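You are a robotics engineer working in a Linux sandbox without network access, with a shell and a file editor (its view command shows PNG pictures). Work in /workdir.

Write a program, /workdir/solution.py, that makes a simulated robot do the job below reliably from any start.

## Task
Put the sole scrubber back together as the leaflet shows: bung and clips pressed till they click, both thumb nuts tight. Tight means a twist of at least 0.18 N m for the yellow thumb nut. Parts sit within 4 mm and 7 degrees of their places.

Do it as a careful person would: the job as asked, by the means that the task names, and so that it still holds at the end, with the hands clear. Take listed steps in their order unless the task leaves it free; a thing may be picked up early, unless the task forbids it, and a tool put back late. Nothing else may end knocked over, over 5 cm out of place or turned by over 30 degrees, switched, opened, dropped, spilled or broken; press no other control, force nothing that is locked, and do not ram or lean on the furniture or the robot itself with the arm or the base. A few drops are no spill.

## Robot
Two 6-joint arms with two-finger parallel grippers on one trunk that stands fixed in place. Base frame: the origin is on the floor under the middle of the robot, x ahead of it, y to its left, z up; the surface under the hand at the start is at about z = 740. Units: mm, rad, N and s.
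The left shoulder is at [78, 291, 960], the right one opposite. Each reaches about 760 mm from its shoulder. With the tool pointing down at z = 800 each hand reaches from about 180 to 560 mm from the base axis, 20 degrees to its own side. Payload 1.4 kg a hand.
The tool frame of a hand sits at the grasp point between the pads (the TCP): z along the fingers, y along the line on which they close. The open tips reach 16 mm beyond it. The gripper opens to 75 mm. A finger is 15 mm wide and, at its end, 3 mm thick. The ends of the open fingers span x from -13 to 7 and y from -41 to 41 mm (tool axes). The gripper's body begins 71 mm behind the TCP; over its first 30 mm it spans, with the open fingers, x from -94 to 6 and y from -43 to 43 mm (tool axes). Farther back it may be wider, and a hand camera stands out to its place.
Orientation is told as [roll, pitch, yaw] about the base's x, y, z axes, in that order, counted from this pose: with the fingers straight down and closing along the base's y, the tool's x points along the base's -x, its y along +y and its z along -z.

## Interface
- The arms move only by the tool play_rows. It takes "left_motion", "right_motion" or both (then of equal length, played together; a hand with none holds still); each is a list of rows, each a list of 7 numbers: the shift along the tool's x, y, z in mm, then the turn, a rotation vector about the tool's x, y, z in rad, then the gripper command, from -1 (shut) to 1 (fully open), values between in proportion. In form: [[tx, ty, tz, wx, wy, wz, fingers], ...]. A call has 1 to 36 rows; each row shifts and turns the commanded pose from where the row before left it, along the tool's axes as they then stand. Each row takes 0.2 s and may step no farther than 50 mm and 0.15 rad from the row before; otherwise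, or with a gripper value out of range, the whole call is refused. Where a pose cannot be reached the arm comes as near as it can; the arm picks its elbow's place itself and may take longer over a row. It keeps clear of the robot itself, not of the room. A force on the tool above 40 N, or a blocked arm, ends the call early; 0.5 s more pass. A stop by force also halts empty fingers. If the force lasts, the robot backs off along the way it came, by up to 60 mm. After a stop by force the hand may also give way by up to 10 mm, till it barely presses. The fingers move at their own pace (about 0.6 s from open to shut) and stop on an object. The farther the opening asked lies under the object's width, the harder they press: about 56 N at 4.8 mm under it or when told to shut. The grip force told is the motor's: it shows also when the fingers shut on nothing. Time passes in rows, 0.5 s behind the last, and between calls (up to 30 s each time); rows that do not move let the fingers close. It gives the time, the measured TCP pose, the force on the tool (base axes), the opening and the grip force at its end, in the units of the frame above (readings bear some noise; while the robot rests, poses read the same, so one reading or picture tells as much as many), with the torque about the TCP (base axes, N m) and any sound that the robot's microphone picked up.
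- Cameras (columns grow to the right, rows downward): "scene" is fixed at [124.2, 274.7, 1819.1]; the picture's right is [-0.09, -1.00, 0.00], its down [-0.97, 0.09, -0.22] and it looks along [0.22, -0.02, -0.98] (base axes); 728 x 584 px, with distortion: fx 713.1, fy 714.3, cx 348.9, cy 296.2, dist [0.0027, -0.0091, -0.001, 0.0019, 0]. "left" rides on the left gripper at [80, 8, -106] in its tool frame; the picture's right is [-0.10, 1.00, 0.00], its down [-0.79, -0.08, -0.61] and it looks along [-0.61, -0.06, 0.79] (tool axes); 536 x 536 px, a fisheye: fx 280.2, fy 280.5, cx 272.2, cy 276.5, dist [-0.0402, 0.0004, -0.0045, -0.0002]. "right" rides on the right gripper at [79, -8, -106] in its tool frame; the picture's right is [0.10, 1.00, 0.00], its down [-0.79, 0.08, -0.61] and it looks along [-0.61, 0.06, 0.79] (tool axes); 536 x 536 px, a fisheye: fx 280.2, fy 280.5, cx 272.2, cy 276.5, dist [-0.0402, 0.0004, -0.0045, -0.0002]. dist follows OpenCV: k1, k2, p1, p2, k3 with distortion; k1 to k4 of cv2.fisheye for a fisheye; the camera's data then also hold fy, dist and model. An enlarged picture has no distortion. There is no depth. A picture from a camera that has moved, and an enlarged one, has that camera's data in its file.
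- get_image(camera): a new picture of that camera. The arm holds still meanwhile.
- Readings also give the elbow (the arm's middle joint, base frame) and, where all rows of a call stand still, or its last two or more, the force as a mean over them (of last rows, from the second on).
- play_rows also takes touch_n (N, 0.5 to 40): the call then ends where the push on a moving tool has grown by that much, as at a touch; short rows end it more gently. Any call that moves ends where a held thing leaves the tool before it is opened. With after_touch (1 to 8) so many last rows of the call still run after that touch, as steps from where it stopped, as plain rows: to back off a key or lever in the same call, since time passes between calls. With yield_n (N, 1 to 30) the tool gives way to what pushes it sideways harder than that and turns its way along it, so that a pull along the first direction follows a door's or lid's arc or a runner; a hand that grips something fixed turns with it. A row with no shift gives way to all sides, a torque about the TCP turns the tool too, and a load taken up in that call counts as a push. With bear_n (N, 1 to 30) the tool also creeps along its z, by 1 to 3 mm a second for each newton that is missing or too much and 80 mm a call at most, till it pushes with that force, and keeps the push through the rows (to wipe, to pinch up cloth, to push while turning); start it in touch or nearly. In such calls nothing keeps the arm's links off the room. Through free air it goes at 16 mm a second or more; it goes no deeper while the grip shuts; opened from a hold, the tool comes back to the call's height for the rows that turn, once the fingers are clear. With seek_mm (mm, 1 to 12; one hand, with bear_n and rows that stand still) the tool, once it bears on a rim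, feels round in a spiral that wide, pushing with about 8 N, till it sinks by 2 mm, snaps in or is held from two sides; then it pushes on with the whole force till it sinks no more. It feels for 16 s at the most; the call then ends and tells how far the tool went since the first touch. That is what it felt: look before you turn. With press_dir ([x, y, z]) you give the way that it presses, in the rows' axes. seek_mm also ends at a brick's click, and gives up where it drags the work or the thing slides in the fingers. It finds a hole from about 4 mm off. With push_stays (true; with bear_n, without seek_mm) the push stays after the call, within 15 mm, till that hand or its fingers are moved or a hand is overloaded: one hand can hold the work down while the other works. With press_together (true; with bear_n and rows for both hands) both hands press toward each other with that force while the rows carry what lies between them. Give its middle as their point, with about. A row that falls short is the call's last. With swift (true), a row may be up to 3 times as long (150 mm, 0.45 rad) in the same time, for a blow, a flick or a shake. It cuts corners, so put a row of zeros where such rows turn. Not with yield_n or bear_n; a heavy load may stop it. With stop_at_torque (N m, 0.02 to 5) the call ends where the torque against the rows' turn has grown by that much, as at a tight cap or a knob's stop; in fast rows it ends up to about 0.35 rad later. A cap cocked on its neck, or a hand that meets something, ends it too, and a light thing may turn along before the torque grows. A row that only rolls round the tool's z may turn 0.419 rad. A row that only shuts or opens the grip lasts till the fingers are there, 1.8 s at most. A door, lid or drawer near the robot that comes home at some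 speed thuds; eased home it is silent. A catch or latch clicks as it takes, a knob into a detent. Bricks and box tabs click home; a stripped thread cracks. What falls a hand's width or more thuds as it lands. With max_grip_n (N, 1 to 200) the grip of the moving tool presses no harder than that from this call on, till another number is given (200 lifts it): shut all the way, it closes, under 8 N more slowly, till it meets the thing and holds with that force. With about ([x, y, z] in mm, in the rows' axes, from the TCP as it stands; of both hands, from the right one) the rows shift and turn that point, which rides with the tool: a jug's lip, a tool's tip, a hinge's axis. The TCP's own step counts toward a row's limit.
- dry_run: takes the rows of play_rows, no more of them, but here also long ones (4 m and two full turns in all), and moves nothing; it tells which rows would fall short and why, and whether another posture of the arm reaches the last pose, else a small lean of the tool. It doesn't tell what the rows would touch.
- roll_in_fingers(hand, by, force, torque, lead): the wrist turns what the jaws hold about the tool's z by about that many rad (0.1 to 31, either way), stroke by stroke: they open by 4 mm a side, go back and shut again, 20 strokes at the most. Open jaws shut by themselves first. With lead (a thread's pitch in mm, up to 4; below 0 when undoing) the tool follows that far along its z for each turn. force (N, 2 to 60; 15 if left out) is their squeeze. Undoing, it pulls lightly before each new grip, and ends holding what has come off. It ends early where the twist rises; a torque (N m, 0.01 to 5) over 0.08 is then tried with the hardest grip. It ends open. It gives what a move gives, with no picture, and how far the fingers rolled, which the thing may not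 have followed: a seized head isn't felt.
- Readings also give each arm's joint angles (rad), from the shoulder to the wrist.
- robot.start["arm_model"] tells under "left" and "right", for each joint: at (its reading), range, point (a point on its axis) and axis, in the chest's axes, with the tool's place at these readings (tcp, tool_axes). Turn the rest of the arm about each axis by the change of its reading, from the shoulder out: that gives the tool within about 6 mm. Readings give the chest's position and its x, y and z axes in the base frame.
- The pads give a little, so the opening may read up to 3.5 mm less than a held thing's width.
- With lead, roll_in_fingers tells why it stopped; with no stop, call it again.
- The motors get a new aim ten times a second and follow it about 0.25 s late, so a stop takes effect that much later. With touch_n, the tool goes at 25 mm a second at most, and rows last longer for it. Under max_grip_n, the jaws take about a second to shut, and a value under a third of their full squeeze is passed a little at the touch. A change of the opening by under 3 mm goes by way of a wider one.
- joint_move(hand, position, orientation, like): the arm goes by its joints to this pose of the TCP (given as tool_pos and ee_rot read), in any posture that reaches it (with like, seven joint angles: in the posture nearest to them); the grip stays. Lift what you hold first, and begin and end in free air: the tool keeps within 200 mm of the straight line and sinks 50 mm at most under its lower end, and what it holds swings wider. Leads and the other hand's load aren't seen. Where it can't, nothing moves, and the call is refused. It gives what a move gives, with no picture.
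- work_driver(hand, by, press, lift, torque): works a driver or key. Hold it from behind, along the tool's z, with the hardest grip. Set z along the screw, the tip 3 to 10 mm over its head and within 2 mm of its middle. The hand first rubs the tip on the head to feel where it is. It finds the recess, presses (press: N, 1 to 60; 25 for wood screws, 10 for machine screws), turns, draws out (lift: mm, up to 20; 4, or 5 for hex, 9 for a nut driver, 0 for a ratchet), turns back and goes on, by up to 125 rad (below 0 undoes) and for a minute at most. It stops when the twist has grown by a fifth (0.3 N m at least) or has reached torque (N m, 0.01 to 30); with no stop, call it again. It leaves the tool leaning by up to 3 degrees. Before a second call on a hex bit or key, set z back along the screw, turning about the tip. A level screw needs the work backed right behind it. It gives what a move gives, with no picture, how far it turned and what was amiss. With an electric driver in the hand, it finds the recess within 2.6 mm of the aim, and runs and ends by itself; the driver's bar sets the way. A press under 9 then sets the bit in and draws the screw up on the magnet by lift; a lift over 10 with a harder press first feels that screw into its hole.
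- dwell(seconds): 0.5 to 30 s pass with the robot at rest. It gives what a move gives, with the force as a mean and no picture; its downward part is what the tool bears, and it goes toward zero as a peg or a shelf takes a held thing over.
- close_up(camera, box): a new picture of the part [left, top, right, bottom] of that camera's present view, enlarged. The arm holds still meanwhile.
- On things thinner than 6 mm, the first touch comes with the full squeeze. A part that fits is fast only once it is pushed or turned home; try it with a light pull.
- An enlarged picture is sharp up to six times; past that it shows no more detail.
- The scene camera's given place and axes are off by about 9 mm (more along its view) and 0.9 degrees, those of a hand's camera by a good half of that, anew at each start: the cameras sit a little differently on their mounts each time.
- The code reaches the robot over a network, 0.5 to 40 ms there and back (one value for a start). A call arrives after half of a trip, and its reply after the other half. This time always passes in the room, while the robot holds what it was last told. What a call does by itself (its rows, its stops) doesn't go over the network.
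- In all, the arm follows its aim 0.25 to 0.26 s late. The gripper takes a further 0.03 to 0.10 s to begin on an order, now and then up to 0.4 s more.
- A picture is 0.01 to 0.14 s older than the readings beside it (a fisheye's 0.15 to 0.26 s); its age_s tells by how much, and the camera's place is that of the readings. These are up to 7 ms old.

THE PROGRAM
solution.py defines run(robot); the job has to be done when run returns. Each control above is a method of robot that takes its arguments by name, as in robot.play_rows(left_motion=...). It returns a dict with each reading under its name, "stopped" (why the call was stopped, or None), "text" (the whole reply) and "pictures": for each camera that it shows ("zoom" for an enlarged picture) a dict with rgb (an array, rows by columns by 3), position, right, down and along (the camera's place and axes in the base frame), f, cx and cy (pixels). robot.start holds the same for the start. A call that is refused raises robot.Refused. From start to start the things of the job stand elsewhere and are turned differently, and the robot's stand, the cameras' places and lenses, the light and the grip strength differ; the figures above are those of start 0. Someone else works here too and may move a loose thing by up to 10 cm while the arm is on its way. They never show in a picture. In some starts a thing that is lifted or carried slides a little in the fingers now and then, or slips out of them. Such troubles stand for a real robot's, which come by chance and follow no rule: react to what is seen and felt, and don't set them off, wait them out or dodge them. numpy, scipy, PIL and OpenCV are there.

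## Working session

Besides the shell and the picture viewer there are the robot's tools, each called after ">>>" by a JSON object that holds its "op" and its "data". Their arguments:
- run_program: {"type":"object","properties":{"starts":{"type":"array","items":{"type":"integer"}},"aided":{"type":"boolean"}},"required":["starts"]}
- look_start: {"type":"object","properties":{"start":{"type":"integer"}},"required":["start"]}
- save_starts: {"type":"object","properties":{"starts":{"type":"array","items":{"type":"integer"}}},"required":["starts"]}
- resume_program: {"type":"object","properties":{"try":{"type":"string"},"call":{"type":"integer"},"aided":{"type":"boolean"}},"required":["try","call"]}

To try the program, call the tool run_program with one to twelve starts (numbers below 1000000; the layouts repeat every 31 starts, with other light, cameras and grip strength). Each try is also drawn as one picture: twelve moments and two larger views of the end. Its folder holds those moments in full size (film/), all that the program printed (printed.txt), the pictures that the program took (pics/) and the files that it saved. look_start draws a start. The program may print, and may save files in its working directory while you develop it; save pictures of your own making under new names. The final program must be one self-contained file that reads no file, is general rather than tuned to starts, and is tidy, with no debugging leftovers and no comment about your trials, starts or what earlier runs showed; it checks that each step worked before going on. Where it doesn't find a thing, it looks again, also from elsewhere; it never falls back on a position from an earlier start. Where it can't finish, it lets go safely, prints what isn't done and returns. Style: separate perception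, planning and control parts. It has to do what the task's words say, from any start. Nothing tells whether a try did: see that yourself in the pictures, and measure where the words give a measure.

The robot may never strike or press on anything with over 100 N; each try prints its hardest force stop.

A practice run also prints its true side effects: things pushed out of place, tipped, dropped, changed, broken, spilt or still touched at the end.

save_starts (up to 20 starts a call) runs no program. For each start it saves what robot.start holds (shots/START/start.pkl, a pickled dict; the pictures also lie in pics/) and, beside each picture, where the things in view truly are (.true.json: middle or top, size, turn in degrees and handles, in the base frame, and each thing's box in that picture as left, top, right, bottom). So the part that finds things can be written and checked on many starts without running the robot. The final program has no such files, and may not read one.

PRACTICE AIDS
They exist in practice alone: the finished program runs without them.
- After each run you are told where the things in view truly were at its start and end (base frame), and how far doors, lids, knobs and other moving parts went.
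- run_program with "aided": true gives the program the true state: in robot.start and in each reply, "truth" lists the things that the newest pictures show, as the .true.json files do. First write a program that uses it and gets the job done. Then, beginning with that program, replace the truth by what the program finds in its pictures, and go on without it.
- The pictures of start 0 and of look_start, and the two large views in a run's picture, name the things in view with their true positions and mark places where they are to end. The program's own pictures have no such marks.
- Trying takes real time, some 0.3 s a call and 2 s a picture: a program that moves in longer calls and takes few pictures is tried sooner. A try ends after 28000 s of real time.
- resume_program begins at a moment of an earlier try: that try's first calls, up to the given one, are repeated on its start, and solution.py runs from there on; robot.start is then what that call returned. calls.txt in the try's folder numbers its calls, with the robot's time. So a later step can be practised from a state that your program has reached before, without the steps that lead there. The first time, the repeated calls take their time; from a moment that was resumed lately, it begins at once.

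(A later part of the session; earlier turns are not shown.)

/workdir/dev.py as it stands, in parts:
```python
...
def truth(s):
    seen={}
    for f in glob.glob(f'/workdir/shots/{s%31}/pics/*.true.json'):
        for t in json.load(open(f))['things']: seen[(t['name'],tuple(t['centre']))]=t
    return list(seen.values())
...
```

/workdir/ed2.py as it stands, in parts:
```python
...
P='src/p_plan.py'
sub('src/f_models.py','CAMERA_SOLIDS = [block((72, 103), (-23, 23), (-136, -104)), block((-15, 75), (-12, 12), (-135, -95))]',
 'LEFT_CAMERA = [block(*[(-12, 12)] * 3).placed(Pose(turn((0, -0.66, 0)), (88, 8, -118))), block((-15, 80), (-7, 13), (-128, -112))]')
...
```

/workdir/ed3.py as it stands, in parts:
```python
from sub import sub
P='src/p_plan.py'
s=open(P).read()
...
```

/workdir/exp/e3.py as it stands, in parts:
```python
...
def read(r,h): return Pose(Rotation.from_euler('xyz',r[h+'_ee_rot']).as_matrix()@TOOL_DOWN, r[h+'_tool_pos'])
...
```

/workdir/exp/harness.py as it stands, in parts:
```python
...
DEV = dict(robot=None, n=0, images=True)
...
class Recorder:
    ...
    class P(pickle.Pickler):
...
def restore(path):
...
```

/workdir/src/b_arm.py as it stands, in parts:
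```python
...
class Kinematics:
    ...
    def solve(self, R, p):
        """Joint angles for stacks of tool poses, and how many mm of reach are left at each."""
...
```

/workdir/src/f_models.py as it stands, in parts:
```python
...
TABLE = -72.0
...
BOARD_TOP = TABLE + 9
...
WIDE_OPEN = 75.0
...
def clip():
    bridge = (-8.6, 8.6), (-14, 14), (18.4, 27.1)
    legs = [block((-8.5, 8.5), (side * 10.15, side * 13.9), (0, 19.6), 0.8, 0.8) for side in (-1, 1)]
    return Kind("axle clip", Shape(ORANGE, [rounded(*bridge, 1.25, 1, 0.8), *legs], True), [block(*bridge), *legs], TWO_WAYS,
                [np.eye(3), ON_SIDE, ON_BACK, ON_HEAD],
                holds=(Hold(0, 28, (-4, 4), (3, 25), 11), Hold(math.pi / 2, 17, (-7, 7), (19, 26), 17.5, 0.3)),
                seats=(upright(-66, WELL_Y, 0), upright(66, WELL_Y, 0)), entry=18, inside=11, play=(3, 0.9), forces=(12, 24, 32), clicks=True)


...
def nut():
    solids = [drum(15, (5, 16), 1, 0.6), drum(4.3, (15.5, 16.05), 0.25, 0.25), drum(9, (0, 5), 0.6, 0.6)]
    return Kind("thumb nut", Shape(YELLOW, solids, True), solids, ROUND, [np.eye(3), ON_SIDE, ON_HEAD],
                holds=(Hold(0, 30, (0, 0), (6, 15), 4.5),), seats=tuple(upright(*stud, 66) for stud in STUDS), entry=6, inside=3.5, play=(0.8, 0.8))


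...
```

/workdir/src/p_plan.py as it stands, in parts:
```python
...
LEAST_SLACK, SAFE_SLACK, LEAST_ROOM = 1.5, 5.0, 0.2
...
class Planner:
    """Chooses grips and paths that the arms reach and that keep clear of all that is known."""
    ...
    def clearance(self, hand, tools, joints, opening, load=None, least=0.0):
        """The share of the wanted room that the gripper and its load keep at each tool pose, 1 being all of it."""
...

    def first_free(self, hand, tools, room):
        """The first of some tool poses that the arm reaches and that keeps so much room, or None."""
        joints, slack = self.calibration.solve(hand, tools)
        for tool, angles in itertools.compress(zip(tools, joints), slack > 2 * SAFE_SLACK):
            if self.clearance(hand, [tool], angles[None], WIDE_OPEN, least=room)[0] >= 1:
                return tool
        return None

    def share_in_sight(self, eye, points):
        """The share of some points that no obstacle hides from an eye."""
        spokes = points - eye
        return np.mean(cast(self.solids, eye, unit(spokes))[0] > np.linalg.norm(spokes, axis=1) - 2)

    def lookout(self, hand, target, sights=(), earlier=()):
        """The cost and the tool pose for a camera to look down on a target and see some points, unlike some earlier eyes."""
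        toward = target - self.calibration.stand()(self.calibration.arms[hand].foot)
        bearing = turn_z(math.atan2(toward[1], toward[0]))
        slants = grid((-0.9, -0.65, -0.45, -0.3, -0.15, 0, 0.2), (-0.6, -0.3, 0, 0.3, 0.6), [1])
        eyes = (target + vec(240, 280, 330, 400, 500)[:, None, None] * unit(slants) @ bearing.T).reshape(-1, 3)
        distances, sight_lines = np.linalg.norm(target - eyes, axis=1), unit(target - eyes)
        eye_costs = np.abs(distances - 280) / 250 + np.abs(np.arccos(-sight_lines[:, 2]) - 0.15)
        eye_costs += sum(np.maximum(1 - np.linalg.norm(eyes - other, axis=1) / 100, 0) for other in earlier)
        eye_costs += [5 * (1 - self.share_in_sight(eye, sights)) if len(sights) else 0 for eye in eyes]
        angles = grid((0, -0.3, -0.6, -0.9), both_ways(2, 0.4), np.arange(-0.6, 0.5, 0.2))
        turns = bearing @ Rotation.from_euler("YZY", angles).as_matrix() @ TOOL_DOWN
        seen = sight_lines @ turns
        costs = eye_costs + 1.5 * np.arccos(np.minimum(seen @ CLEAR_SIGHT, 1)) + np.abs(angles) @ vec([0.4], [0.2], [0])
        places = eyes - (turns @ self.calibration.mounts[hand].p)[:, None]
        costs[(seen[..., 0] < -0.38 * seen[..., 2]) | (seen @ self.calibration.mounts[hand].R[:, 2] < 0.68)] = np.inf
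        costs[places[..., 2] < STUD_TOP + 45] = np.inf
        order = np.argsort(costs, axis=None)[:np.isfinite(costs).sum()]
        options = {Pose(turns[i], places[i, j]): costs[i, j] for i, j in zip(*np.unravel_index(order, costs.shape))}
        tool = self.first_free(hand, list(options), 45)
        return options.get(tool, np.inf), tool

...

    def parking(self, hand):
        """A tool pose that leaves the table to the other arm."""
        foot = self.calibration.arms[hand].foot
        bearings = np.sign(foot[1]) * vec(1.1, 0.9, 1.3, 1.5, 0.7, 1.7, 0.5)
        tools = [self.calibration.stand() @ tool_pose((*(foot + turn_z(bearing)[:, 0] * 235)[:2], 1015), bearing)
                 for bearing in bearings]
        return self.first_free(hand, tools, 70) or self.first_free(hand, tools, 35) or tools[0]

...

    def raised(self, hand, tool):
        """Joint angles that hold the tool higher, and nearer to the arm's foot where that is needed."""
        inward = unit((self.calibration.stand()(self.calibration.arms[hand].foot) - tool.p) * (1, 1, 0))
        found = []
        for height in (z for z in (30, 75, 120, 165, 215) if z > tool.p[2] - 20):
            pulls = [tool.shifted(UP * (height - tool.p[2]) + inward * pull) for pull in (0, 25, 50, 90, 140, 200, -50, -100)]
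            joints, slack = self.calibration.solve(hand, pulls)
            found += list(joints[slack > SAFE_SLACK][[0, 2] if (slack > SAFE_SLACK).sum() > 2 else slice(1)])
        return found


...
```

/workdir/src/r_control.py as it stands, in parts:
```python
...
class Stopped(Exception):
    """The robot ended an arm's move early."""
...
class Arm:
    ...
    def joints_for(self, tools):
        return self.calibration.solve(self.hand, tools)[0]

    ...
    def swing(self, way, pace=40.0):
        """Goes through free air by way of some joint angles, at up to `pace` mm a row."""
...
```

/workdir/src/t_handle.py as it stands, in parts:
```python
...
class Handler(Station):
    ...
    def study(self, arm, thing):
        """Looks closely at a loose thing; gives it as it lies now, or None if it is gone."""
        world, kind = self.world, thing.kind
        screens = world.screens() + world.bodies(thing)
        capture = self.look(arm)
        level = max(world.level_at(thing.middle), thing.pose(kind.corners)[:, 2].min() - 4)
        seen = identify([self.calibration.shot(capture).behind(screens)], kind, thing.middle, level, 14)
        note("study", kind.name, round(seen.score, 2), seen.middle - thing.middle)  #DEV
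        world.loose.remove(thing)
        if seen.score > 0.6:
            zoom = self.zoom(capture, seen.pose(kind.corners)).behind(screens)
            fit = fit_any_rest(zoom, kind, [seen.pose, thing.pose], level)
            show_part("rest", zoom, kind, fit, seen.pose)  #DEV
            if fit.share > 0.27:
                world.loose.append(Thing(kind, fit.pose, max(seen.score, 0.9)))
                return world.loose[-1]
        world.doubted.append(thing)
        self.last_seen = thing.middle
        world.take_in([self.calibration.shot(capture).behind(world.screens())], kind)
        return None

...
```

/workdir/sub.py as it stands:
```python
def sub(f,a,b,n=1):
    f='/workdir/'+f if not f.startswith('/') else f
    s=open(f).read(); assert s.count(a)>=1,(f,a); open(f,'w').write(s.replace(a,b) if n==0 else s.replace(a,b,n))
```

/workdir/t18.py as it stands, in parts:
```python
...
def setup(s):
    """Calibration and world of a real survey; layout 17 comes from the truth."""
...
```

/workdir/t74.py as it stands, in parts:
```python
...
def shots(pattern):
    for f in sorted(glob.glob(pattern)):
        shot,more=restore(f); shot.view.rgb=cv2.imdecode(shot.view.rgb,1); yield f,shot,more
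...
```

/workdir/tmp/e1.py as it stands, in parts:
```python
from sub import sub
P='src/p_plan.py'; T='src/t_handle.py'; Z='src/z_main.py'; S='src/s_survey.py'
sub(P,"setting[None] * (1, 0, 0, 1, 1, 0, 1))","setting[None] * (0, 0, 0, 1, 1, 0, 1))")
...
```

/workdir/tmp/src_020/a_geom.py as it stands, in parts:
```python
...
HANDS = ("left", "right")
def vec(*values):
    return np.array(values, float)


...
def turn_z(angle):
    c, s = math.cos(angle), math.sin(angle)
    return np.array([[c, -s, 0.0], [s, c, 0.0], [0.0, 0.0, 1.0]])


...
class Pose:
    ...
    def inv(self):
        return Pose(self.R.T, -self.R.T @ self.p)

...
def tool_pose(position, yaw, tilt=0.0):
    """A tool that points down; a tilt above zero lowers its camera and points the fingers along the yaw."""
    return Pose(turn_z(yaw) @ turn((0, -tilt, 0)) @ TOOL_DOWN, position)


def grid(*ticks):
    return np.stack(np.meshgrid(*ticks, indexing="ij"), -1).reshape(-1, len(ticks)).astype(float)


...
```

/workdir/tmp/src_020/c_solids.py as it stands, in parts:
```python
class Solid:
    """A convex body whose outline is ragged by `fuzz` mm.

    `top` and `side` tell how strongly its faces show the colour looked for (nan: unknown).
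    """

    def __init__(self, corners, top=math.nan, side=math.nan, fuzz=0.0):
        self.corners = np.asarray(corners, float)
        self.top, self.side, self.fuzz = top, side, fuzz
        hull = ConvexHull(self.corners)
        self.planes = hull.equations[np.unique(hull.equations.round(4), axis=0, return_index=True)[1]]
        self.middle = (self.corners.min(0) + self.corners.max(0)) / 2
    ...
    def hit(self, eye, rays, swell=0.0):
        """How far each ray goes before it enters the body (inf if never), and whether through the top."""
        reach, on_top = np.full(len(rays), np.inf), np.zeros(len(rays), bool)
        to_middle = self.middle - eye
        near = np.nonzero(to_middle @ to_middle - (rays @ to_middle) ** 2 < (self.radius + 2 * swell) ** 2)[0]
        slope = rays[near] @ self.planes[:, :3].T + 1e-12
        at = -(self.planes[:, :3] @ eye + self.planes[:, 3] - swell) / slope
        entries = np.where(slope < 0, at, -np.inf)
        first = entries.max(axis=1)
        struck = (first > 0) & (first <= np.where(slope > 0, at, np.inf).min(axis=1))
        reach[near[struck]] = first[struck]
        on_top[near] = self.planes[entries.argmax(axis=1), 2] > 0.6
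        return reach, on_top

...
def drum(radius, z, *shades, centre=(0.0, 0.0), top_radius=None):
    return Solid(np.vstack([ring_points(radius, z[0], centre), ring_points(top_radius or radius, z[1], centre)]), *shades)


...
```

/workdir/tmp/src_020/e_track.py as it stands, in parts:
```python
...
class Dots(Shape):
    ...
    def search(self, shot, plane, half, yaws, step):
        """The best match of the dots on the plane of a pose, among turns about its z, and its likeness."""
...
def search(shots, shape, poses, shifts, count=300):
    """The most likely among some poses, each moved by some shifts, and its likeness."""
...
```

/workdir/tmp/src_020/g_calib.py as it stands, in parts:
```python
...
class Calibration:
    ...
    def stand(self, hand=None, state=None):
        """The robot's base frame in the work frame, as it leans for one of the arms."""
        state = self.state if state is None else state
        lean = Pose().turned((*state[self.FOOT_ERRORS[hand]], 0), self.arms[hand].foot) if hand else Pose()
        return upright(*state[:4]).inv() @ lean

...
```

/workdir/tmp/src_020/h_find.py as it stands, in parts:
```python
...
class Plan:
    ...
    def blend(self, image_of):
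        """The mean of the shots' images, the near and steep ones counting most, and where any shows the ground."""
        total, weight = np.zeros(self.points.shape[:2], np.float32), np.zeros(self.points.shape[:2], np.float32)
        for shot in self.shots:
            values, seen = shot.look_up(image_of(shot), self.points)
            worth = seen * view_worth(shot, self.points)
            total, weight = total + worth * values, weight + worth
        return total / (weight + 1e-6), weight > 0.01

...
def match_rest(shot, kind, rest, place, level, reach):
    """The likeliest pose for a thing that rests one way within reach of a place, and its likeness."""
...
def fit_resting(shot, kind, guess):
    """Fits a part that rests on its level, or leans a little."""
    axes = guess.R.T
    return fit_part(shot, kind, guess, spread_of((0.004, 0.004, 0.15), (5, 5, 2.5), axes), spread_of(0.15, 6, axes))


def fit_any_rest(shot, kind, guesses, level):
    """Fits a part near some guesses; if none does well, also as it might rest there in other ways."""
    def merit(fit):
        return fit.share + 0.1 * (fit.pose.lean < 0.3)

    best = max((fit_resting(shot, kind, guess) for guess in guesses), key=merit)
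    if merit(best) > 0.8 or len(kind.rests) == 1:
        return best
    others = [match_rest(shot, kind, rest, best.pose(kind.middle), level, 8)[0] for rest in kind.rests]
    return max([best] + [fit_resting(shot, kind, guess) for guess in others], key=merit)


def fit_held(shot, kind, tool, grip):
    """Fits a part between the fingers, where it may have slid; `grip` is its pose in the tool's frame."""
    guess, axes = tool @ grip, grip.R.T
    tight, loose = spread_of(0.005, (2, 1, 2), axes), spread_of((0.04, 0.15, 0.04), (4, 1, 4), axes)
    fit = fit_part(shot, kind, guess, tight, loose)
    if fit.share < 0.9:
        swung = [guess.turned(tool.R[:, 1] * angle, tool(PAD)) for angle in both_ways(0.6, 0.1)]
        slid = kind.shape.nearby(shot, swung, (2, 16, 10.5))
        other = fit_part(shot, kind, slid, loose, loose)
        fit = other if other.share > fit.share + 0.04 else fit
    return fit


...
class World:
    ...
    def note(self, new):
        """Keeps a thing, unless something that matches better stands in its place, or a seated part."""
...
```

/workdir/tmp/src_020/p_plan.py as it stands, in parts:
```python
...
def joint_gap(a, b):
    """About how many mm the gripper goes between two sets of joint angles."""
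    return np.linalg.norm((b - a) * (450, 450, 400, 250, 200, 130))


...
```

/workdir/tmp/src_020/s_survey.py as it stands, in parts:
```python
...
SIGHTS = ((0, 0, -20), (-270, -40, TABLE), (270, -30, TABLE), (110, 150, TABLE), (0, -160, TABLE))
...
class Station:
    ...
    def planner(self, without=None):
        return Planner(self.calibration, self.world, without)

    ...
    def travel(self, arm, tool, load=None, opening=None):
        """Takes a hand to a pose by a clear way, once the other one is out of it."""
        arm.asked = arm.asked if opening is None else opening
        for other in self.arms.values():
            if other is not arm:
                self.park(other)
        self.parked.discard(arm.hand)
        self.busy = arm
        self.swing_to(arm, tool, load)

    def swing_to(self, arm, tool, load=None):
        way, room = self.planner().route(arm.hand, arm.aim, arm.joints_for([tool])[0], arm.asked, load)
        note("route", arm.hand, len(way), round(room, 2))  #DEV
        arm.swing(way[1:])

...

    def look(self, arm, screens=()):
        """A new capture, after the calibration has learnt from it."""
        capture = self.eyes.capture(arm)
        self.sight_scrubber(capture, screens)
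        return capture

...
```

```bash
cd /workdir; cat > /tmp/e2.py <<'EOF'
from sub import sub
s=open('src/p_plan.py').read()
a=s.index('    def first_free(self'); b=s.index('    def share_in_sight(')
s=s[:a]+'''    def free_ones(self, hand, tools, room):
        """Yields those of some tool poses that the arm reaches and that keep so much room."""
        joints, slack = self.calibration.solve(hand, tools)
        for tool, angles in itertools.compress(zip(tools, joints), slack > 2 * SAFE_SLACK):
            if self.clearance(hand, [tool], angles[None], WIDE_OPEN, least=room)[0] >= 1:
                yield tool

'''+s[b:]
s=s.replace("tool = self.first_free(hand, list(options), 45)","tool = next(self.free_ones(hand, list(options), 45), None)")
a=s.index('    def parking(self'); b=s.index('    def raised(')
s=s[:a]+'''    def parkings(self, hand):
        """Yields tool poses that leave the table to the other arm, the best first."""
        foot = self.calibration.arms[hand].foot
        spots = grid(np.arange(0.3, 2.2, 0.2), (190, 235, 300), (950, 1015, 1090))
        spots = spots[np.argsort(np.abs(spots - (1.1, 235, 1015)) @ (1, 0.004, 0.004))] * (np.sign(foot[1]), 1, 1)
        tools = [self.calibration.stand() @ tool_pose((*(foot + turn_z(bearing)[:, 0] * radius)[:2], height), bearing)
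                 for bearing, radius, height in spots]
        for room in (70, 35, 15):
            yield from itertools.islice(self.free_ones(hand, tools, room), 0, 12, 4)

    def route(self, hand, start, goal, opening, load=None):
        """Joint angles to pass through from one set to another, or None if no way is clear."""
        def room_at(joints):
            clear = self.clearance(hand, [self.calibration.tool(hand, angles) for angles in joints], joints, opening, load, 14)
            return np.minimum(clear, self.calibration.arms[hand].room(joints) / SAFE_SLACK)

        at_ends = room_at(np.array([start, goal])) - 0.05
        first, last = (self.raised(hand, self.calibration.tool(hand, joints)) for joints in (start, goal))
        ways = [[start, *way, goal] for way in ([], *zip(first + last), *itertools.product(first, last))]
        rooms, best, best_room = {}, None, min(at_ends[0], 0)
        for way in sorted(ways, key=lambda way: sum(map(joint_gap, way, way[1:]))):
            room = 1.0
            for a, b in zip(way, way[1:]):
                key = a.tobytes(), b.tobytes()
                if key not in rooms and room > best_room:
                    rooms[key] = room_at(np.linspace(a, b, math.ceil(joint_gap(a, b) / 18) + 2)).min()
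                room = min(room, rooms.get(key, -np.inf))
            if room > best_room:
                best, best_room = way[1:], room
            if room >= at_ends.min():
                break
        note("route", hand, best and len(best), round(best_room, 2), at_ends)  #DEV
        return best

'''+s[b:]
open('src/p_plan.py','w').write(s)
s=open('src/s_survey.py').read()
a=s.index('    def swing_to(self'); b=s.index('    def look(self')
s=s[:a]+'''    def swing_to(self, arm, tools, load=None):
        """Goes to the first of some poses that a clear way leads to."""
        for tool in tools:
            way = self.planner().route(arm.hand, arm.aim, arm.joints_for([tool])[0], arm.asked, load)
            if way:
                return arm.swing(way)
            self.world.in_vain.append(tool)
        raise Stopped(arm, "no way was clear")

    def park(self, arm):
        if arm.hand not in self.parked:
            self.swing_to(arm, self.planner().parkings(arm.hand))
            self.parked.add(arm.hand)

'''+s[b:]
s=s.replace("self.swing_to(arm, tool, load)","self.swing_to(arm, [tool], load)")
open('src/s_survey.py','w').write(s)
EOF
PYTHONPATH=. python3 /tmp/e2.py; python3 chk.py; cat > t85.py <<'EOF'
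"""Parking and routes between parking and lookouts."""
from t18 import *
import dev
def nt(*a): LOG.append(a)
for s in map(int,sys.argv[1:]) if len(sys.argv)>1 else range(31):
    cal,w=setup(s); P=Planner(cal,w); line=f'{s:2d}'; LOG=[]; P.route.__globals__['note']=nt
    for hand in HANDS:
        t0=time.time(); ps=list(P.parkings(hand)); S=cal.stand().inv()
        if not ps: line+=' NOPARK'; continue
        q=cal.solve(hand,ps[:1])[0][0]; f=cal.arms[hand].foot; d=S(ps[0].p)-f
        line+=f' | {hand[0]} n{len(ps)} b{math.atan2(d[1],d[0]):.1f} r{np.hypot(*d[:2]):.0f} z{S(ps[0].p)[2]:.0f}'
        for sight in SIGHTS:
            tool=P.lookout(hand,vec(*sight))[1]
            if tool:
                way=P.route(hand,q,cal.solve(hand,[tool])[0][0],75); line+=f' {LOG[-1][2]}:{LOG[-1][3]}'
            else: line+=' -'
    print(line,flush=True)
EOF
python3 t85.py
```

```text
unused method View on_level
unused method P persistent_id
unused method P reducer_override
unused method U persistent_load
undefined []
unused ['BRUSH', 'BUNG', 'layout_of', 'restore', 'true_of']
long lines 28 373
 0 | l n9 b1.1 r235 z1015 1:1.0 1:1.0 1:1.0 1:1.0 1:1.0 | r n9 b-1.1 r235 z1015 1:1.0 1:1.0 1:1.0 1:1.0 1:1.0
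 1 | l n9 b1.1 r235 z1015 2:1.0 1:1.0 3:1.0 3:1.0 1:1.0 | r n9 b-1.1 r235 z1015 2:1.0 2:0.98 1:1.0 1:1.0 1:1.0
 2 | l n9 b1.1 r235 z1015 1:1.0 1:1.0 1:1.0 1:1.0 1:1.0 | r n9 b-1.1 r235 z1015 1:1.0 1:1.0 1:1.0 1:1.0 1:1.0
 3 | l n9 b1.1 r235 z1015 1:1.0 1:1.0 1:1.0 1:1.0 1:1.0 | r n9 b-1.1 r235 z1015 1:1.0 1:1.0 1:1.0 1:1.0 1:1.0
 4 | l n9 b1.1 r235 z1015 1:1.0 1:1.0 1:1.0 1:1.0 1:1.0 | r n9 b-1.1 r235 z950 1:1.0 1:1.0 1:1.0 1:1.0 1:1.0
 5 | l n9 b1.1 r235 z1015 1:1.0 1:1.0 1:1.0 1:1.0 1:1.0 | r n9 b-1.1 r235 z1015 1:1.0 1:1.0 1:1.0 1:1.0 1:1.0
 6 | l n9 b1.1 r235 z1015 1:1.0 1:1.0 1:1.0 1:1.0 1:1.0 | r n9 b-1.1 r235 z1015 1:1.0 1:1.0 1:1.0 1:1.0 1:1.0
 7 | l n9 b1.1 r235 z1015 1:1.0 1:1.0 1:1.0 1:1.0 1:1.0 | r n9 b-1.1 r235 z1015 1:1.0 1:1.0 1:1.0 1:1.0 1:1.0
 8 | l n9 b1.1 r235 z1015 1:1.0 1:1.0 1:1.0 2:1.0 1:1.0 | r n9 b-1.1 r235 z1015 1:1.0 1:1.0 1:1.0 1:1.0 1:1.0
 9 | l n9 b1.1 r235 z1015 1:1.0 1:1.0 1:1.0 1:1.0 1:1.0 | r n9 b-1.1 r235 z1015 1:1.0 2:1.0 1:1.0 1:1.0 1:1.0
10 | l n9 b1.1 r235 z1015 1:1.0 1:1.0 1:1.0 1:1.0 1:1.0 | r n9 b-1.1 r235 z1015 1:1.0 1:1.0 1:1.0 1:1.0 1:1.0
11 | l n9 b1.1 r235 z1015 1:1.0 1:1.0 1:1.0 2:1.0 1:1.0 | r n9 b-1.1 r235 z950 1:1.0 1:1.0 1:1.0 1:1.0 1:1.0
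12 | l n9 b1.1 r235 z1015 1:1.0 1:1.0 1:1.0 2:1.0 1:1.0 | r n9 b-1.1 r235 z1015 1:1.0 2:1.0 1:1.0 1:1.0 1:1.0
13 | l n9 b1.1 r235 z1015 1:1.0 1:1.0 1:1.0 1:1.0 1:1.0 | r n9 b-1.1 r235 z950 1:1.0 - 1:1.0 2:1.0 1:1.0
14 | l n9 b1.1 r235 z1015 1:1.0 1:1.0 1:1.0 1:1.0 1:1.0 | r n9 b-1.1 r235 z1015 1:1.0 1:1.0 1:1.0 1:1.0 1:1.0
15 | l n9 b1.1 r235 z1015 1:1.0 1:1.0 1:1.0 1:1.0 1:1.0 | r n9 b-1.1 r235 z1015 1:1.0 3:1.0 1:1.0 1:1.0 1:1.0
16 | l n9 b1.1 r235 z950 1:1.0 1:1.0 1:1.0 1:1.0 1:1.0 | r n9 b-1.1 r235 z950 1:1.0 - 1:1.0 2:1.0 1:1.0
17 | l n9 b1.1 r235 z1015 1:1.0 1:1.0 1:1.0 1:1.0 1:1.0 | r n9 b-1.5 r190 z1015 2:0.6 None:0 2:1.0 2:1.0 2:1.0
18 | l n9 b1.1 r235 z1015 1:1.0 1:1.0 1:1.0 1:1.0 1:1.0 | r n9 b-1.1 r235 z1015 1:1.0 1:1.0 1:1.0 1:1.0 1:1.0
19 | l n9 b1.1 r235 z1015 1:1.0 1:1.0 1:1.0 1:1.0 1:1.0 | r n9 b-1.1 r235 z950 1:1.0 1:1.0 1:1.0 1:1.0 1:1.0
20 | l n9 b1.1 r235 z1015 1:1.0 1:1.0 2:1.0 1:1.0 1:1.0 | r n9 b-1.1 r235 z1015 2:1.0 2:1.0 1:1.0 2:1.0 1:1.0
21 | l n9 b1.1 r235 z1015 1:1.0 1:1.0 1:1.0 1:1.0 1:1.0 | r n9 b-1.1 r235 z1015 1:1.0 1:1.0 1:1.0 2:1.0 1:1.0
22 | l n9 b1.1 r235 z1015 1:1.0 1:1.0 1:1.0 1:1.0 1:1.0 | r n9 b-1.5 r190 z1015 None:0 None:0 2:1.0 None:0 3:0.93
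23 | l n9 b1.1 r235 z1015 1:1.0 1:1.0 1:1.0 2:1.0 1:1.0 | r n9 b-1.1 r235 z1015 1:1.0 1:1.0 1:1.0 1:1.0 1:1.0
24 | l n9 b1.1 r235 z1015 1:1.0 1:1.0 1:1.0 1:1.0 1:1.0 | r n9 b-1.1 r235 z1015 1:1.0 1:1.0 1:1.0 1:1.0 1:1.0
25 | l n9 b1.1 r235 z1015 1:1.0 1:1.0 1:1.0 1:1.0 1:1.0 | r n9 b-1.1 r235 z1015 1:1.0 1:1.0 1:1.0 1:1.0 1:1.0
26 | l n9 b1.1 r235 z1015 1:1.0 1:1.0 1:1.0 1:1.0 1:1.0 | r n9 b-1.1 r235 z1015 1:1.0 1:1.0 1:1.0 1:1.0 1:1.0
27 | l n9 b1.1 r235 z1015 1:1.0 1:1.0 1:1.0 1:1.0 1:1.0 | r n9 b-1.1 r235 z1015 1:1.0 1:1.0 1:1.0 1:1.0 1:1.0
28 | l n9 b1.1 r235 z1015 1:1.0 1:1.0 1:1.0 1:1.0 1:1.0 | r n9 b-1.1 r235 z1015 1:1.0 1:1.0 1:1.0 1:1.0 1:1.0
29 | l n9 b1.1 r235 z1015 1:1.0 1:1.0 1:1.0 1:1.0 1:1.0 | r n9 b-1.1 r235 z1015 1:1.0 2:1.0 1:1.0 1:1.0 1:1.0
30 | l n9 b1.1 r235 z1015 1:1.0 1:1.0 2:1.0 2:1.0 1:1.0 | r n9 b-1.1 r235 z1015 1:1.0 1:1.0 1:1.0 1:1.0 1:1.0
```

```bash
cd /workdir; cat > /tmp/e3.py <<'EOF'
from sub import sub
sub('src/p_plan.py','"""Joint angles that hold the tool higher, and nearer to the arm\'s foot where that is needed."""','"""Joint angles that hold the tool high over the table, some of them nearer to the arm\'s foot."""')
sub('src/p_plan.py','if z > tool.p[2] - 20):','if z > min(tool.p[2] - 20, 150)):')
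sub('src/p_plan.py','found += list(joints[slack > SAFE_SLACK][[0, 2] if (slack > SAFE_SLACK).sum() > 2 else slice(1)])','found += list(joints[slack > SAFE_SLACK][:5:2])')
EOF
PYTHONPATH=. python3 /tmp/e3.py; time python3 t85.py 1 2 15 17 22 26 13 16 20
```

```text
 1 | l n9 b1.1 r235 z1015 2:1.0 1:1.0 3:1.0 3:1.0 1:1.0 | r n9 b-1.1 r235 z1015 2:1.0 2:0.98 1:1.0 1:1.0 1:1.0
 2 | l n9 b1.1 r235 z1015 1:1.0 1:1.0 1:1.0 1:1.0 1:1.0 | r n9 b-1.1 r235 z1015 1:1.0 1:1.0 1:1.0 1:1.0 1:1.0
15 | l n9 b1.1 r235 z1015 1:1.0 1:1.0 1:1.0 1:1.0 1:1.0 | r n9 b-1.1 r235 z1015 1:1.0 3:1.0 1:1.0 1:1.0 1:1.0
17 | l n9 b1.1 r235 z1015 1:1.0 1:1.0 1:1.0 1:1.0 1:1.0 | r n9 b-1.5 r190 z1015 3:1.0 3:1.0 2:1.0 2:1.0 2:1.0
22 | l n9 b1.1 r235 z1015 1:1.0 1:1.0 1:1.0 1:1.0 1:1.0 | r n9 b-1.5 r190 z1015 2:1.0 3:0.8 2:1.0 2:1.0 3:0.96
26 | l n9 b1.1 r235 z1015 1:1.0 1:1.0 1:1.0 1:1.0 1:1.0 | r n9 b-1.1 r235 z1015 1:1.0 1:1.0 1:1.0 1:1.0 1:1.0
13 | l n9 b1.1 r235 z1015 1:1.0 1:1.0 1:1.0 1:1.0 1:1.0 | r n9 b-1.1 r235 z950 1:1.0 - 1:1.0 2:1.0 1:1.0
16 | l n9 b1.1 r235 z950 1:1.0 1:1.0 1:1.0 1:1.0 1:1.0 | r n9 b-1.1 r235 z950 1:1.0 - 1:1.0 2:1.0 1:1.0
20 | l n9 b1.1 r235 z1015 1:1.0 1:1.0 2:1.0 1:1.0 1:1.0 | r n9 b-1.1 r235 z1015 2:1.0 2:1.0 1:1.0 2:1.0 1:1.0
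real	0m20.138s
user	0m19.558s
sys	0m0.747s
```

```bash
cd /workdir; cat > /tmp/e4.py <<'EOF'
from sub import sub
sub('src/c_solids.py','`top` and `side` tell how strongly its faces show the colour looked for (nan: unknown).','`top` and `side` tell how strongly its level faces and its others show the colour looked for (nan: unknown).')
sub('src/c_solids.py','and whether through the top."""','and whether through a level face."""')
sub('src/c_solids.py','on_top[near] = self.planes[entries.argmax(axis=1), 2] > 0.6','on_top[near] = np.abs(self.planes[entries.argmax(axis=1), 2]) > 0.6')
sub('src/f_models.py','drum(4.3, (15.5, 16.05), 0.25, 0.25)','drum(4.3, (-0.05, 16.05), 0.25, 0.25)')
sub('src/f_models.py','(0, 19.6), 0.8, 0.8)','(0, 19.6), 0.7, 0.8)')
s=open('src/h_find.py').read()
a=s.index('def fit_any_rest('); b=s.index('def fit_held(')
s=s[:a]+'''def fit_any_rest(shot, kind, seen, expected, level):
    """Fits a part that was just seen in one pose and expected in another, in whichever way it rests on a level."""
    fits = [fit_resting(shot, kind, guess) for guess in (seen, expected)]
    if len(kind.rests) == 1:
        return max(fits, key=lambda fit: fit.share + 0.1 * (fit.pose.lean < 0.3))
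    fits += [fit_resting(shot, kind, match_rest(shot, kind, rest, seen(kind.middle), level, 8)[0]) for rest in kind.rests]

    def merit(fit):
        looks = search([shot], kind.shape, [fit.pose], np.zeros((1, 3)), 1500)[1]
        looks += fit.share + 0.15 * fit.amount / max(other.amount + 1 for other in fits)
        off_level = abs(fit.pose(kind.corners)[:, 2].min() - level)
        as_before = abs(fit.pose.R[2] @ expected.R[2]) > 0.9 and abs(fit.pose.lean - expected.lean) < 0.4
        DEV["merits"].append((round(math.degrees(fit.pose.lean)), round(fit.share, 2), round(looks, 2), round(off_level, 1)))  #DEV
        return looks - 0.03 * np.clip(off_level - 1.5, 0, 7) + 0.08 * (fit.pose.lean < 0.4) + 0.05 * as_before

    DEV["merits"] = []  #DEV
    return max(fits, key=merit)


'''+s[b:]
open('src/h_find.py','w').write(s)
sub('src/t_handle.py','fit_any_rest(zoom, kind, [seen.pose, thing.pose], level)','fit_any_rest(zoom, kind, seen.pose, thing.pose, level)')
EOF
PYTHONPATH=. python3 /tmp/e4.py; cat > t86.py <<'EOF'
"""fit_any_rest against the truth."""
from t74 import *
import re
cache={}
def truth_at(run,call,kind,pose):
    if run not in cache:
        cache.clear(); D=pickle.load(open(f'{run}/log.pkl','rb')); cache[run]=[(c,r['truth']) for c,n,kw,r in D['log'] if r.get('truth')]
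    ck=sorted(glob.glob(f'{run}/ck/*_step.pkl'))[0]; S=restore(ck)[0].calibration.stand()
    ts=[t for c,T in cache[run] if call-2<=c<=call for t in T if t['name'].split()[-2:]==kind.name.split()[-2:]]
    if not ts: return None
    t=min(ts,key=lambda t:np.linalg.norm(S(vec(*t['centre']))-pose(kind.middle))); return t['tilt'],S(vec(*t['centre'])),t['foot_top_z'][0]-812
for n,(f,shot,m) in enumerate(shots(sys.argv[2] if len(sys.argv)>2 else 'runs/0[12][09]_*/ck/*_shot_rest.pkl')):
    if n%2!=int(sys.argv[1]): continue
    kind=m['kind']
    if len(kind.rests)==1: continue
    run=f.split('/ck/')[0]; call=int(f.split('/')[-1].split('_')[0]); T=truth_at(run,call,kind,m['fit'])
    low=m['guess'](kind.corners)[:,2].min(); level=min((TABLE,BOARD_TOP,0,-52,-33),key=lambda l:abs(l-(T[2] if T else low)))
    t0=time.time(); fit=fit_any_rest(shot,kind,m['guess'],m['guess'],level); lean=math.degrees(fit.pose.lean)
    bad=not T or abs(lean-T[0])>15
    print('BAD' if bad else 'odd' if lean>20 else 'ok ',f[5:8],f[14:17],call,kind.name.split()[-1],'lean %.0f'%lean,T and (T[0],(fit.pose(kind.middle)-T[1]).round(1)),DEV['merits'],'%.1fs'%(time.time()-t0),flush=True)
EOF
(python3 t86.py 0 > tmp/a.txt 2>&1 & python3 t86.py 1 > tmp/b.txt 2>&1; wait); cat tmp/a.txt tmp/b.txt | cut -c1-3 | sort | uniq -c; cat tmp/a.txt tmp/b.txt | grep -v '^ok' | sed 's/np.float64//g; s/array//g; s/np.float32//g; s/[()]//g' | cut -c1-230
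```

```text
      7 BAD
     23 odd
    223 ok 
odd 019 116 197 clip lean 89 90, [  3.8, -13.2,  -2.1] [89, 0.73, 1.8, 2.5, 89, 0.73, 1.8, 2.5, 0, 0.35, 0.94, 0.0, 89, 0.73, 1.8, 2.5, 96, 0.55, 1.16, 8.2, 180, 0.31, 0.89, 0.1] 1.9s
BAD 020 135 75 bung lean 0 180, [-16.8,   5.3,  -4.5] [0, 0.73, 1.72, 5.2, 0, 0.73, 1.72, 5.2, 0, 0.73, 1.72, 5.2, 90, 0.22, 0.87, 1.2, 180, 0.78, 1.73, 0.2] 1.3s
BAD 020 135 109 bung lean 1 None [1, 0.78, 1.87, 7.8, 1, 0.78, 1.87, 7.8, 1, 0.78, 1.87, 7.8, 90, 0.13, 0.81, 0.0, 180, 0.76, 1.75, 2.2] 1.5s
BAD 020 135 763 bung lean 179 None [1, 0.69, 1.76, 8.0, 1, 0.69, 1.76, 8.0, 1, 0.69, 1.76, 8.0, 95, 0.29, 1.12, 3.4, 179, 0.8, 1.81, 2.5] 1.9s
odd 020 137 908 clip lean 90 90, [-21. ,   1.8,   0.4] [90, 0.77, 1.67, 1.1, 90, 0.77, 1.67, 1.1, 0, 0.3, 1.01, 1.0, 90, 0.77, 1.67, 1.1, 95, 0.38, 1.0, 4.3, 180, 0.16, 0.87, 0.2] 1.6s
odd 020 144 464 clip lean 90 90, [ 2.1, -1.3,  1.4] [90, 0.85, 1.83, 0.9, 90, 0.85, 1.83, 0.9, 3, 0.6, 1.33, 1.3, 90, 0.86, 1.83, 0.9, 90, 0.49, 0.98, 6.2, 180, 0.34, 0.96, 0.0] 2.2s
odd 020 144 516 clip lean 90 90, [ 8.5, -3.6,  1.5] [0, 0.49, 1.32, 0.2, 0, 0.49, 1.32, 0.2, 0, 0.52, 1.36, 0.1, 90, 0.76, 1.65, 0.8, 91, 0.44, 0.94, 5.8, 180, 0.24, 0.99, 0.0] 2.2s
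odd 020 146 88 bung lean 90 90, [0.8, 0.5, 1.9] [3, 0.27, 1.21, 0.6, 3, 0.27, 1.21, 0.6, 0, 0.19, 1.07, 0.1, 90, 0.8, 1.8, 0.9, 180, 0.23, 1.03, 0.6] 1.4s
odd 020 146 148 bung lean 90 90, [0.7, 0.2, 1.6] [0, 0.18, 1.07, 0.1, 0, 0.18, 1.07, 0.1, 0, 0.22, 1.12, 0.2, 90, 0.83, 1.83, 0.6, 180, 0.23, 1.05, 0.7] 1.7s
odd 020 146 214 bung lean 90 90, [0.2, 1. , 1.5] [0, 0.2, 1.09, 0.1, 0, 0.2, 1.09, 0.1, 0, 0.22, 1.11, 0.2, 90, 0.83, 1.83, 0.4, 179, 0.26, 1.08, 1.9] 1.5s
odd 020 146 278 bung lean 90 90, [1.2, 0.4, 1.5] [0, 0.17, 1.06, 0.3, 0, 0.17, 1.06, 0.3, 0, 0.19, 1.08, 0.3, 90, 0.82, 1.82, 0.5, 179, 0.26, 1.07, 1.6] 1.7s
odd 020 146 340 bung lean 90 90, [0.8, 0.3, 1.7] [0, 0.25, 1.15, 0.1, 0, 0.25, 1.15, 0.1, 0, 0.2, 1.09, 0.3, 90, 0.81, 1.81, 0.6, 180, 0.23, 1.04, 0.4] 1.5s
odd 020 146 402 bung lean 90 90, [0.4, 0.6, 1.7] [0, 0.19, 1.09, 0.2, 0, 0.19, 1.09, 0.2, 0, 0.22, 1.12, 0.2, 90, 0.82, 1.81, 0.7, 180, 0.26, 1.09, 0.5] 1.4s
odd 020 146 464 bung lean 90 90, [1. , 0.8, 1.6] [0, 0.2, 1.09, 0.1, 0, 0.2, 1.09, 0.1, 0, 0.2, 1.09, 0.1, 90, 0.8, 1.8, 0.5, 179, 0.27, 1.09, 1.4] 1.4s
odd 020 135 79 bung lean 180 180, [-16.9,   5.9,   0.7] [90, 0.33, 1.14, 2.9, 90, 0.33, 1.14, 2.9, 0, 0.68, 1.37, 4.9, 90, 0.32, 1.12, 0.5, 180, 0.74, 1.6, 0.0] 0.8s
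BAD 020 135 436 bung lean 1 None [1, 0.79, 1.87, 8.6, 1, 0.79, 1.87, 8.6, 1, 0.78, 1.87, 8.5, 92, 0.12, 0.77, 3.6, 180, 0.74, 1.72, 2.8] 1.3s
BAD 020 135 767 bung lean 0 None [0, 0.94, 2.03, 7.9, 0, 0.94, 2.03, 7.9, 0, 0.94, 2.04, 7.9, 90, 0.09, 0.77, 1.1, 180, 0.83, 1.82, 2.5] 1.4s
odd 020 137 944 clip lean 90 90, [-8.8, 10.2,  3.9] [90, 0.83, 1.9, 2.4, 90, 0.83, 1.9, 2.4, 2, 0.58, 1.22, 7.6, 90, 0.83, 1.9, 2.4, 90, 0.47, 1.07, 2.9, 179, 0.37, 0.88, 7.3] 1.7s
odd 020 144 445 clip lean 90 90, [ 1.1, -1.2,  1. ] [90, 0.75, 1.72, 1.2, 90, 0.75, 1.72, 1.2, 0, 0.07, 0.53, 0.3, 90, 0.75, 1.72, 1.2, 90, 0.07, 0.51, 0.3, 180, 0.08, 0.58, 0.2] 2.1s
odd 020 144 508 clip lean 90 90, [ 2. , -6.7,  1.4] [90, 0.74, 1.7, 0.9, 90, 0.74, 1.7, 0.9, 0, 0.14, 0.62, 1.8, 90, 0.74, 1.7, 0.9, 90, 0.1, 0.55, 0.9, 180, 0.4, 1.09, 1.5] 2.3s
odd 020 144 556 clip lean 90 90, [ 1.8, -6.8,  0.9] [90, 0.72, 1.69, 1.3, 90, 0.72, 1.69, 1.3, 3, 0.24, 0.76, 5.3, 90, 0.77, 1.75, 1.5, 90, 0.32, 0.81, 1.6, 180, 0.36, 1.07, 1.9] 2.2s
BAD 020 146 80 bung lean 6 90, [0.1, 1.3, 0.1] [6, 0.56, 1.6, 1.5, 6, 0.56, 1.6, 1.5, 6, 0.56, 1.6, 1.5, 90, 0.13, 0.92, 0.3, 180, 0.27, 1.11, 0.5] 1.6s
odd 020 146 120 bung lean 90 90, [0.3, 0.6, 1.4] [0, 0.22, 1.12, 0.1, 0, 0.22, 1.12, 0.1, 0, 0.2, 1.09, 0.6, 90, 0.81, 1.81, 0.4, 180, 0.22, 1.05, 0.1] 1.6s
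odd 020 146 182 bung lean 90 90, [0.6, 0.3, 1.7] [0, 0.19, 1.08, 0.5, 0, 0.19, 1.08, 0.5, 1, 0.21, 1.09, 2.5, 90, 0.8, 1.79, 0.7, 180, 0.22, 1.04, 0.3] 1.7s
odd 020 146 246 bung lean 90 90, [1.5, 1. , 1.9] [0, 0.21, 1.1, 0.3, 0, 0.21, 1.1, 0.3, 0, 0.22, 1.13, 0.4, 90, 0.8, 1.8, 0.8, 180, 0.22, 1.04, 0.4] 1.4s
odd 020 146 310 bung lean 90 90, [0.8, 0.5, 1.3] [0, 0.21, 1.11, 0.9, 0, 0.21, 1.11, 0.9, 2, 0.23, 1.11, 4.2, 90, 0.8, 1.8, 0.3, 180, 0.21, 1.04, 0.0] 1.7s
odd 020 146 372 bung lean 90 90, [1. , 1. , 1.4] [0, 0.18, 1.07, 0.4, 0, 0.18, 1.07, 0.4, 0, 0.18, 1.07, 0.4, 90, 0.83, 1.83, 0.3, 180, 0.22, 1.04, 0.3] 1.6s
odd 020 146 436 bung lean 90 90, [0.9, 0.9, 1.8] [0, 0.19, 1.07, 0.6, 0, 0.19, 1.07, 0.6, 0, 0.18, 1.07, 0.5, 90, 0.81, 1.8, 0.7, 180, 0.22, 1.02, 0.5] 1.5s
odd 020 146 490 bung lean 90 90, [1.3, 0.7, 1.9] [0, 0.2, 1.1, 0.1, 0, 0.2, 1.1, 0.1, 0, 0.21, 1.11, 0.1, 90, 0.82, 1.82, 0.8, 180, 0.19, 1.01, 0.4] 1.5s
BAD 020 150 427 clip lean 86 0, [-3. ,  0.2, -4.7] [0, 0.67, 1.69, 1.0, 0, 0.67, 1.69, 1.0, 0, 0.67, 1.69, 0.9, 90, 0.41, 1.08, 0.8, 86, 0.94, 2.03, 5.2, 177, 0.66, 1.62, 4.3] 1.2s
```

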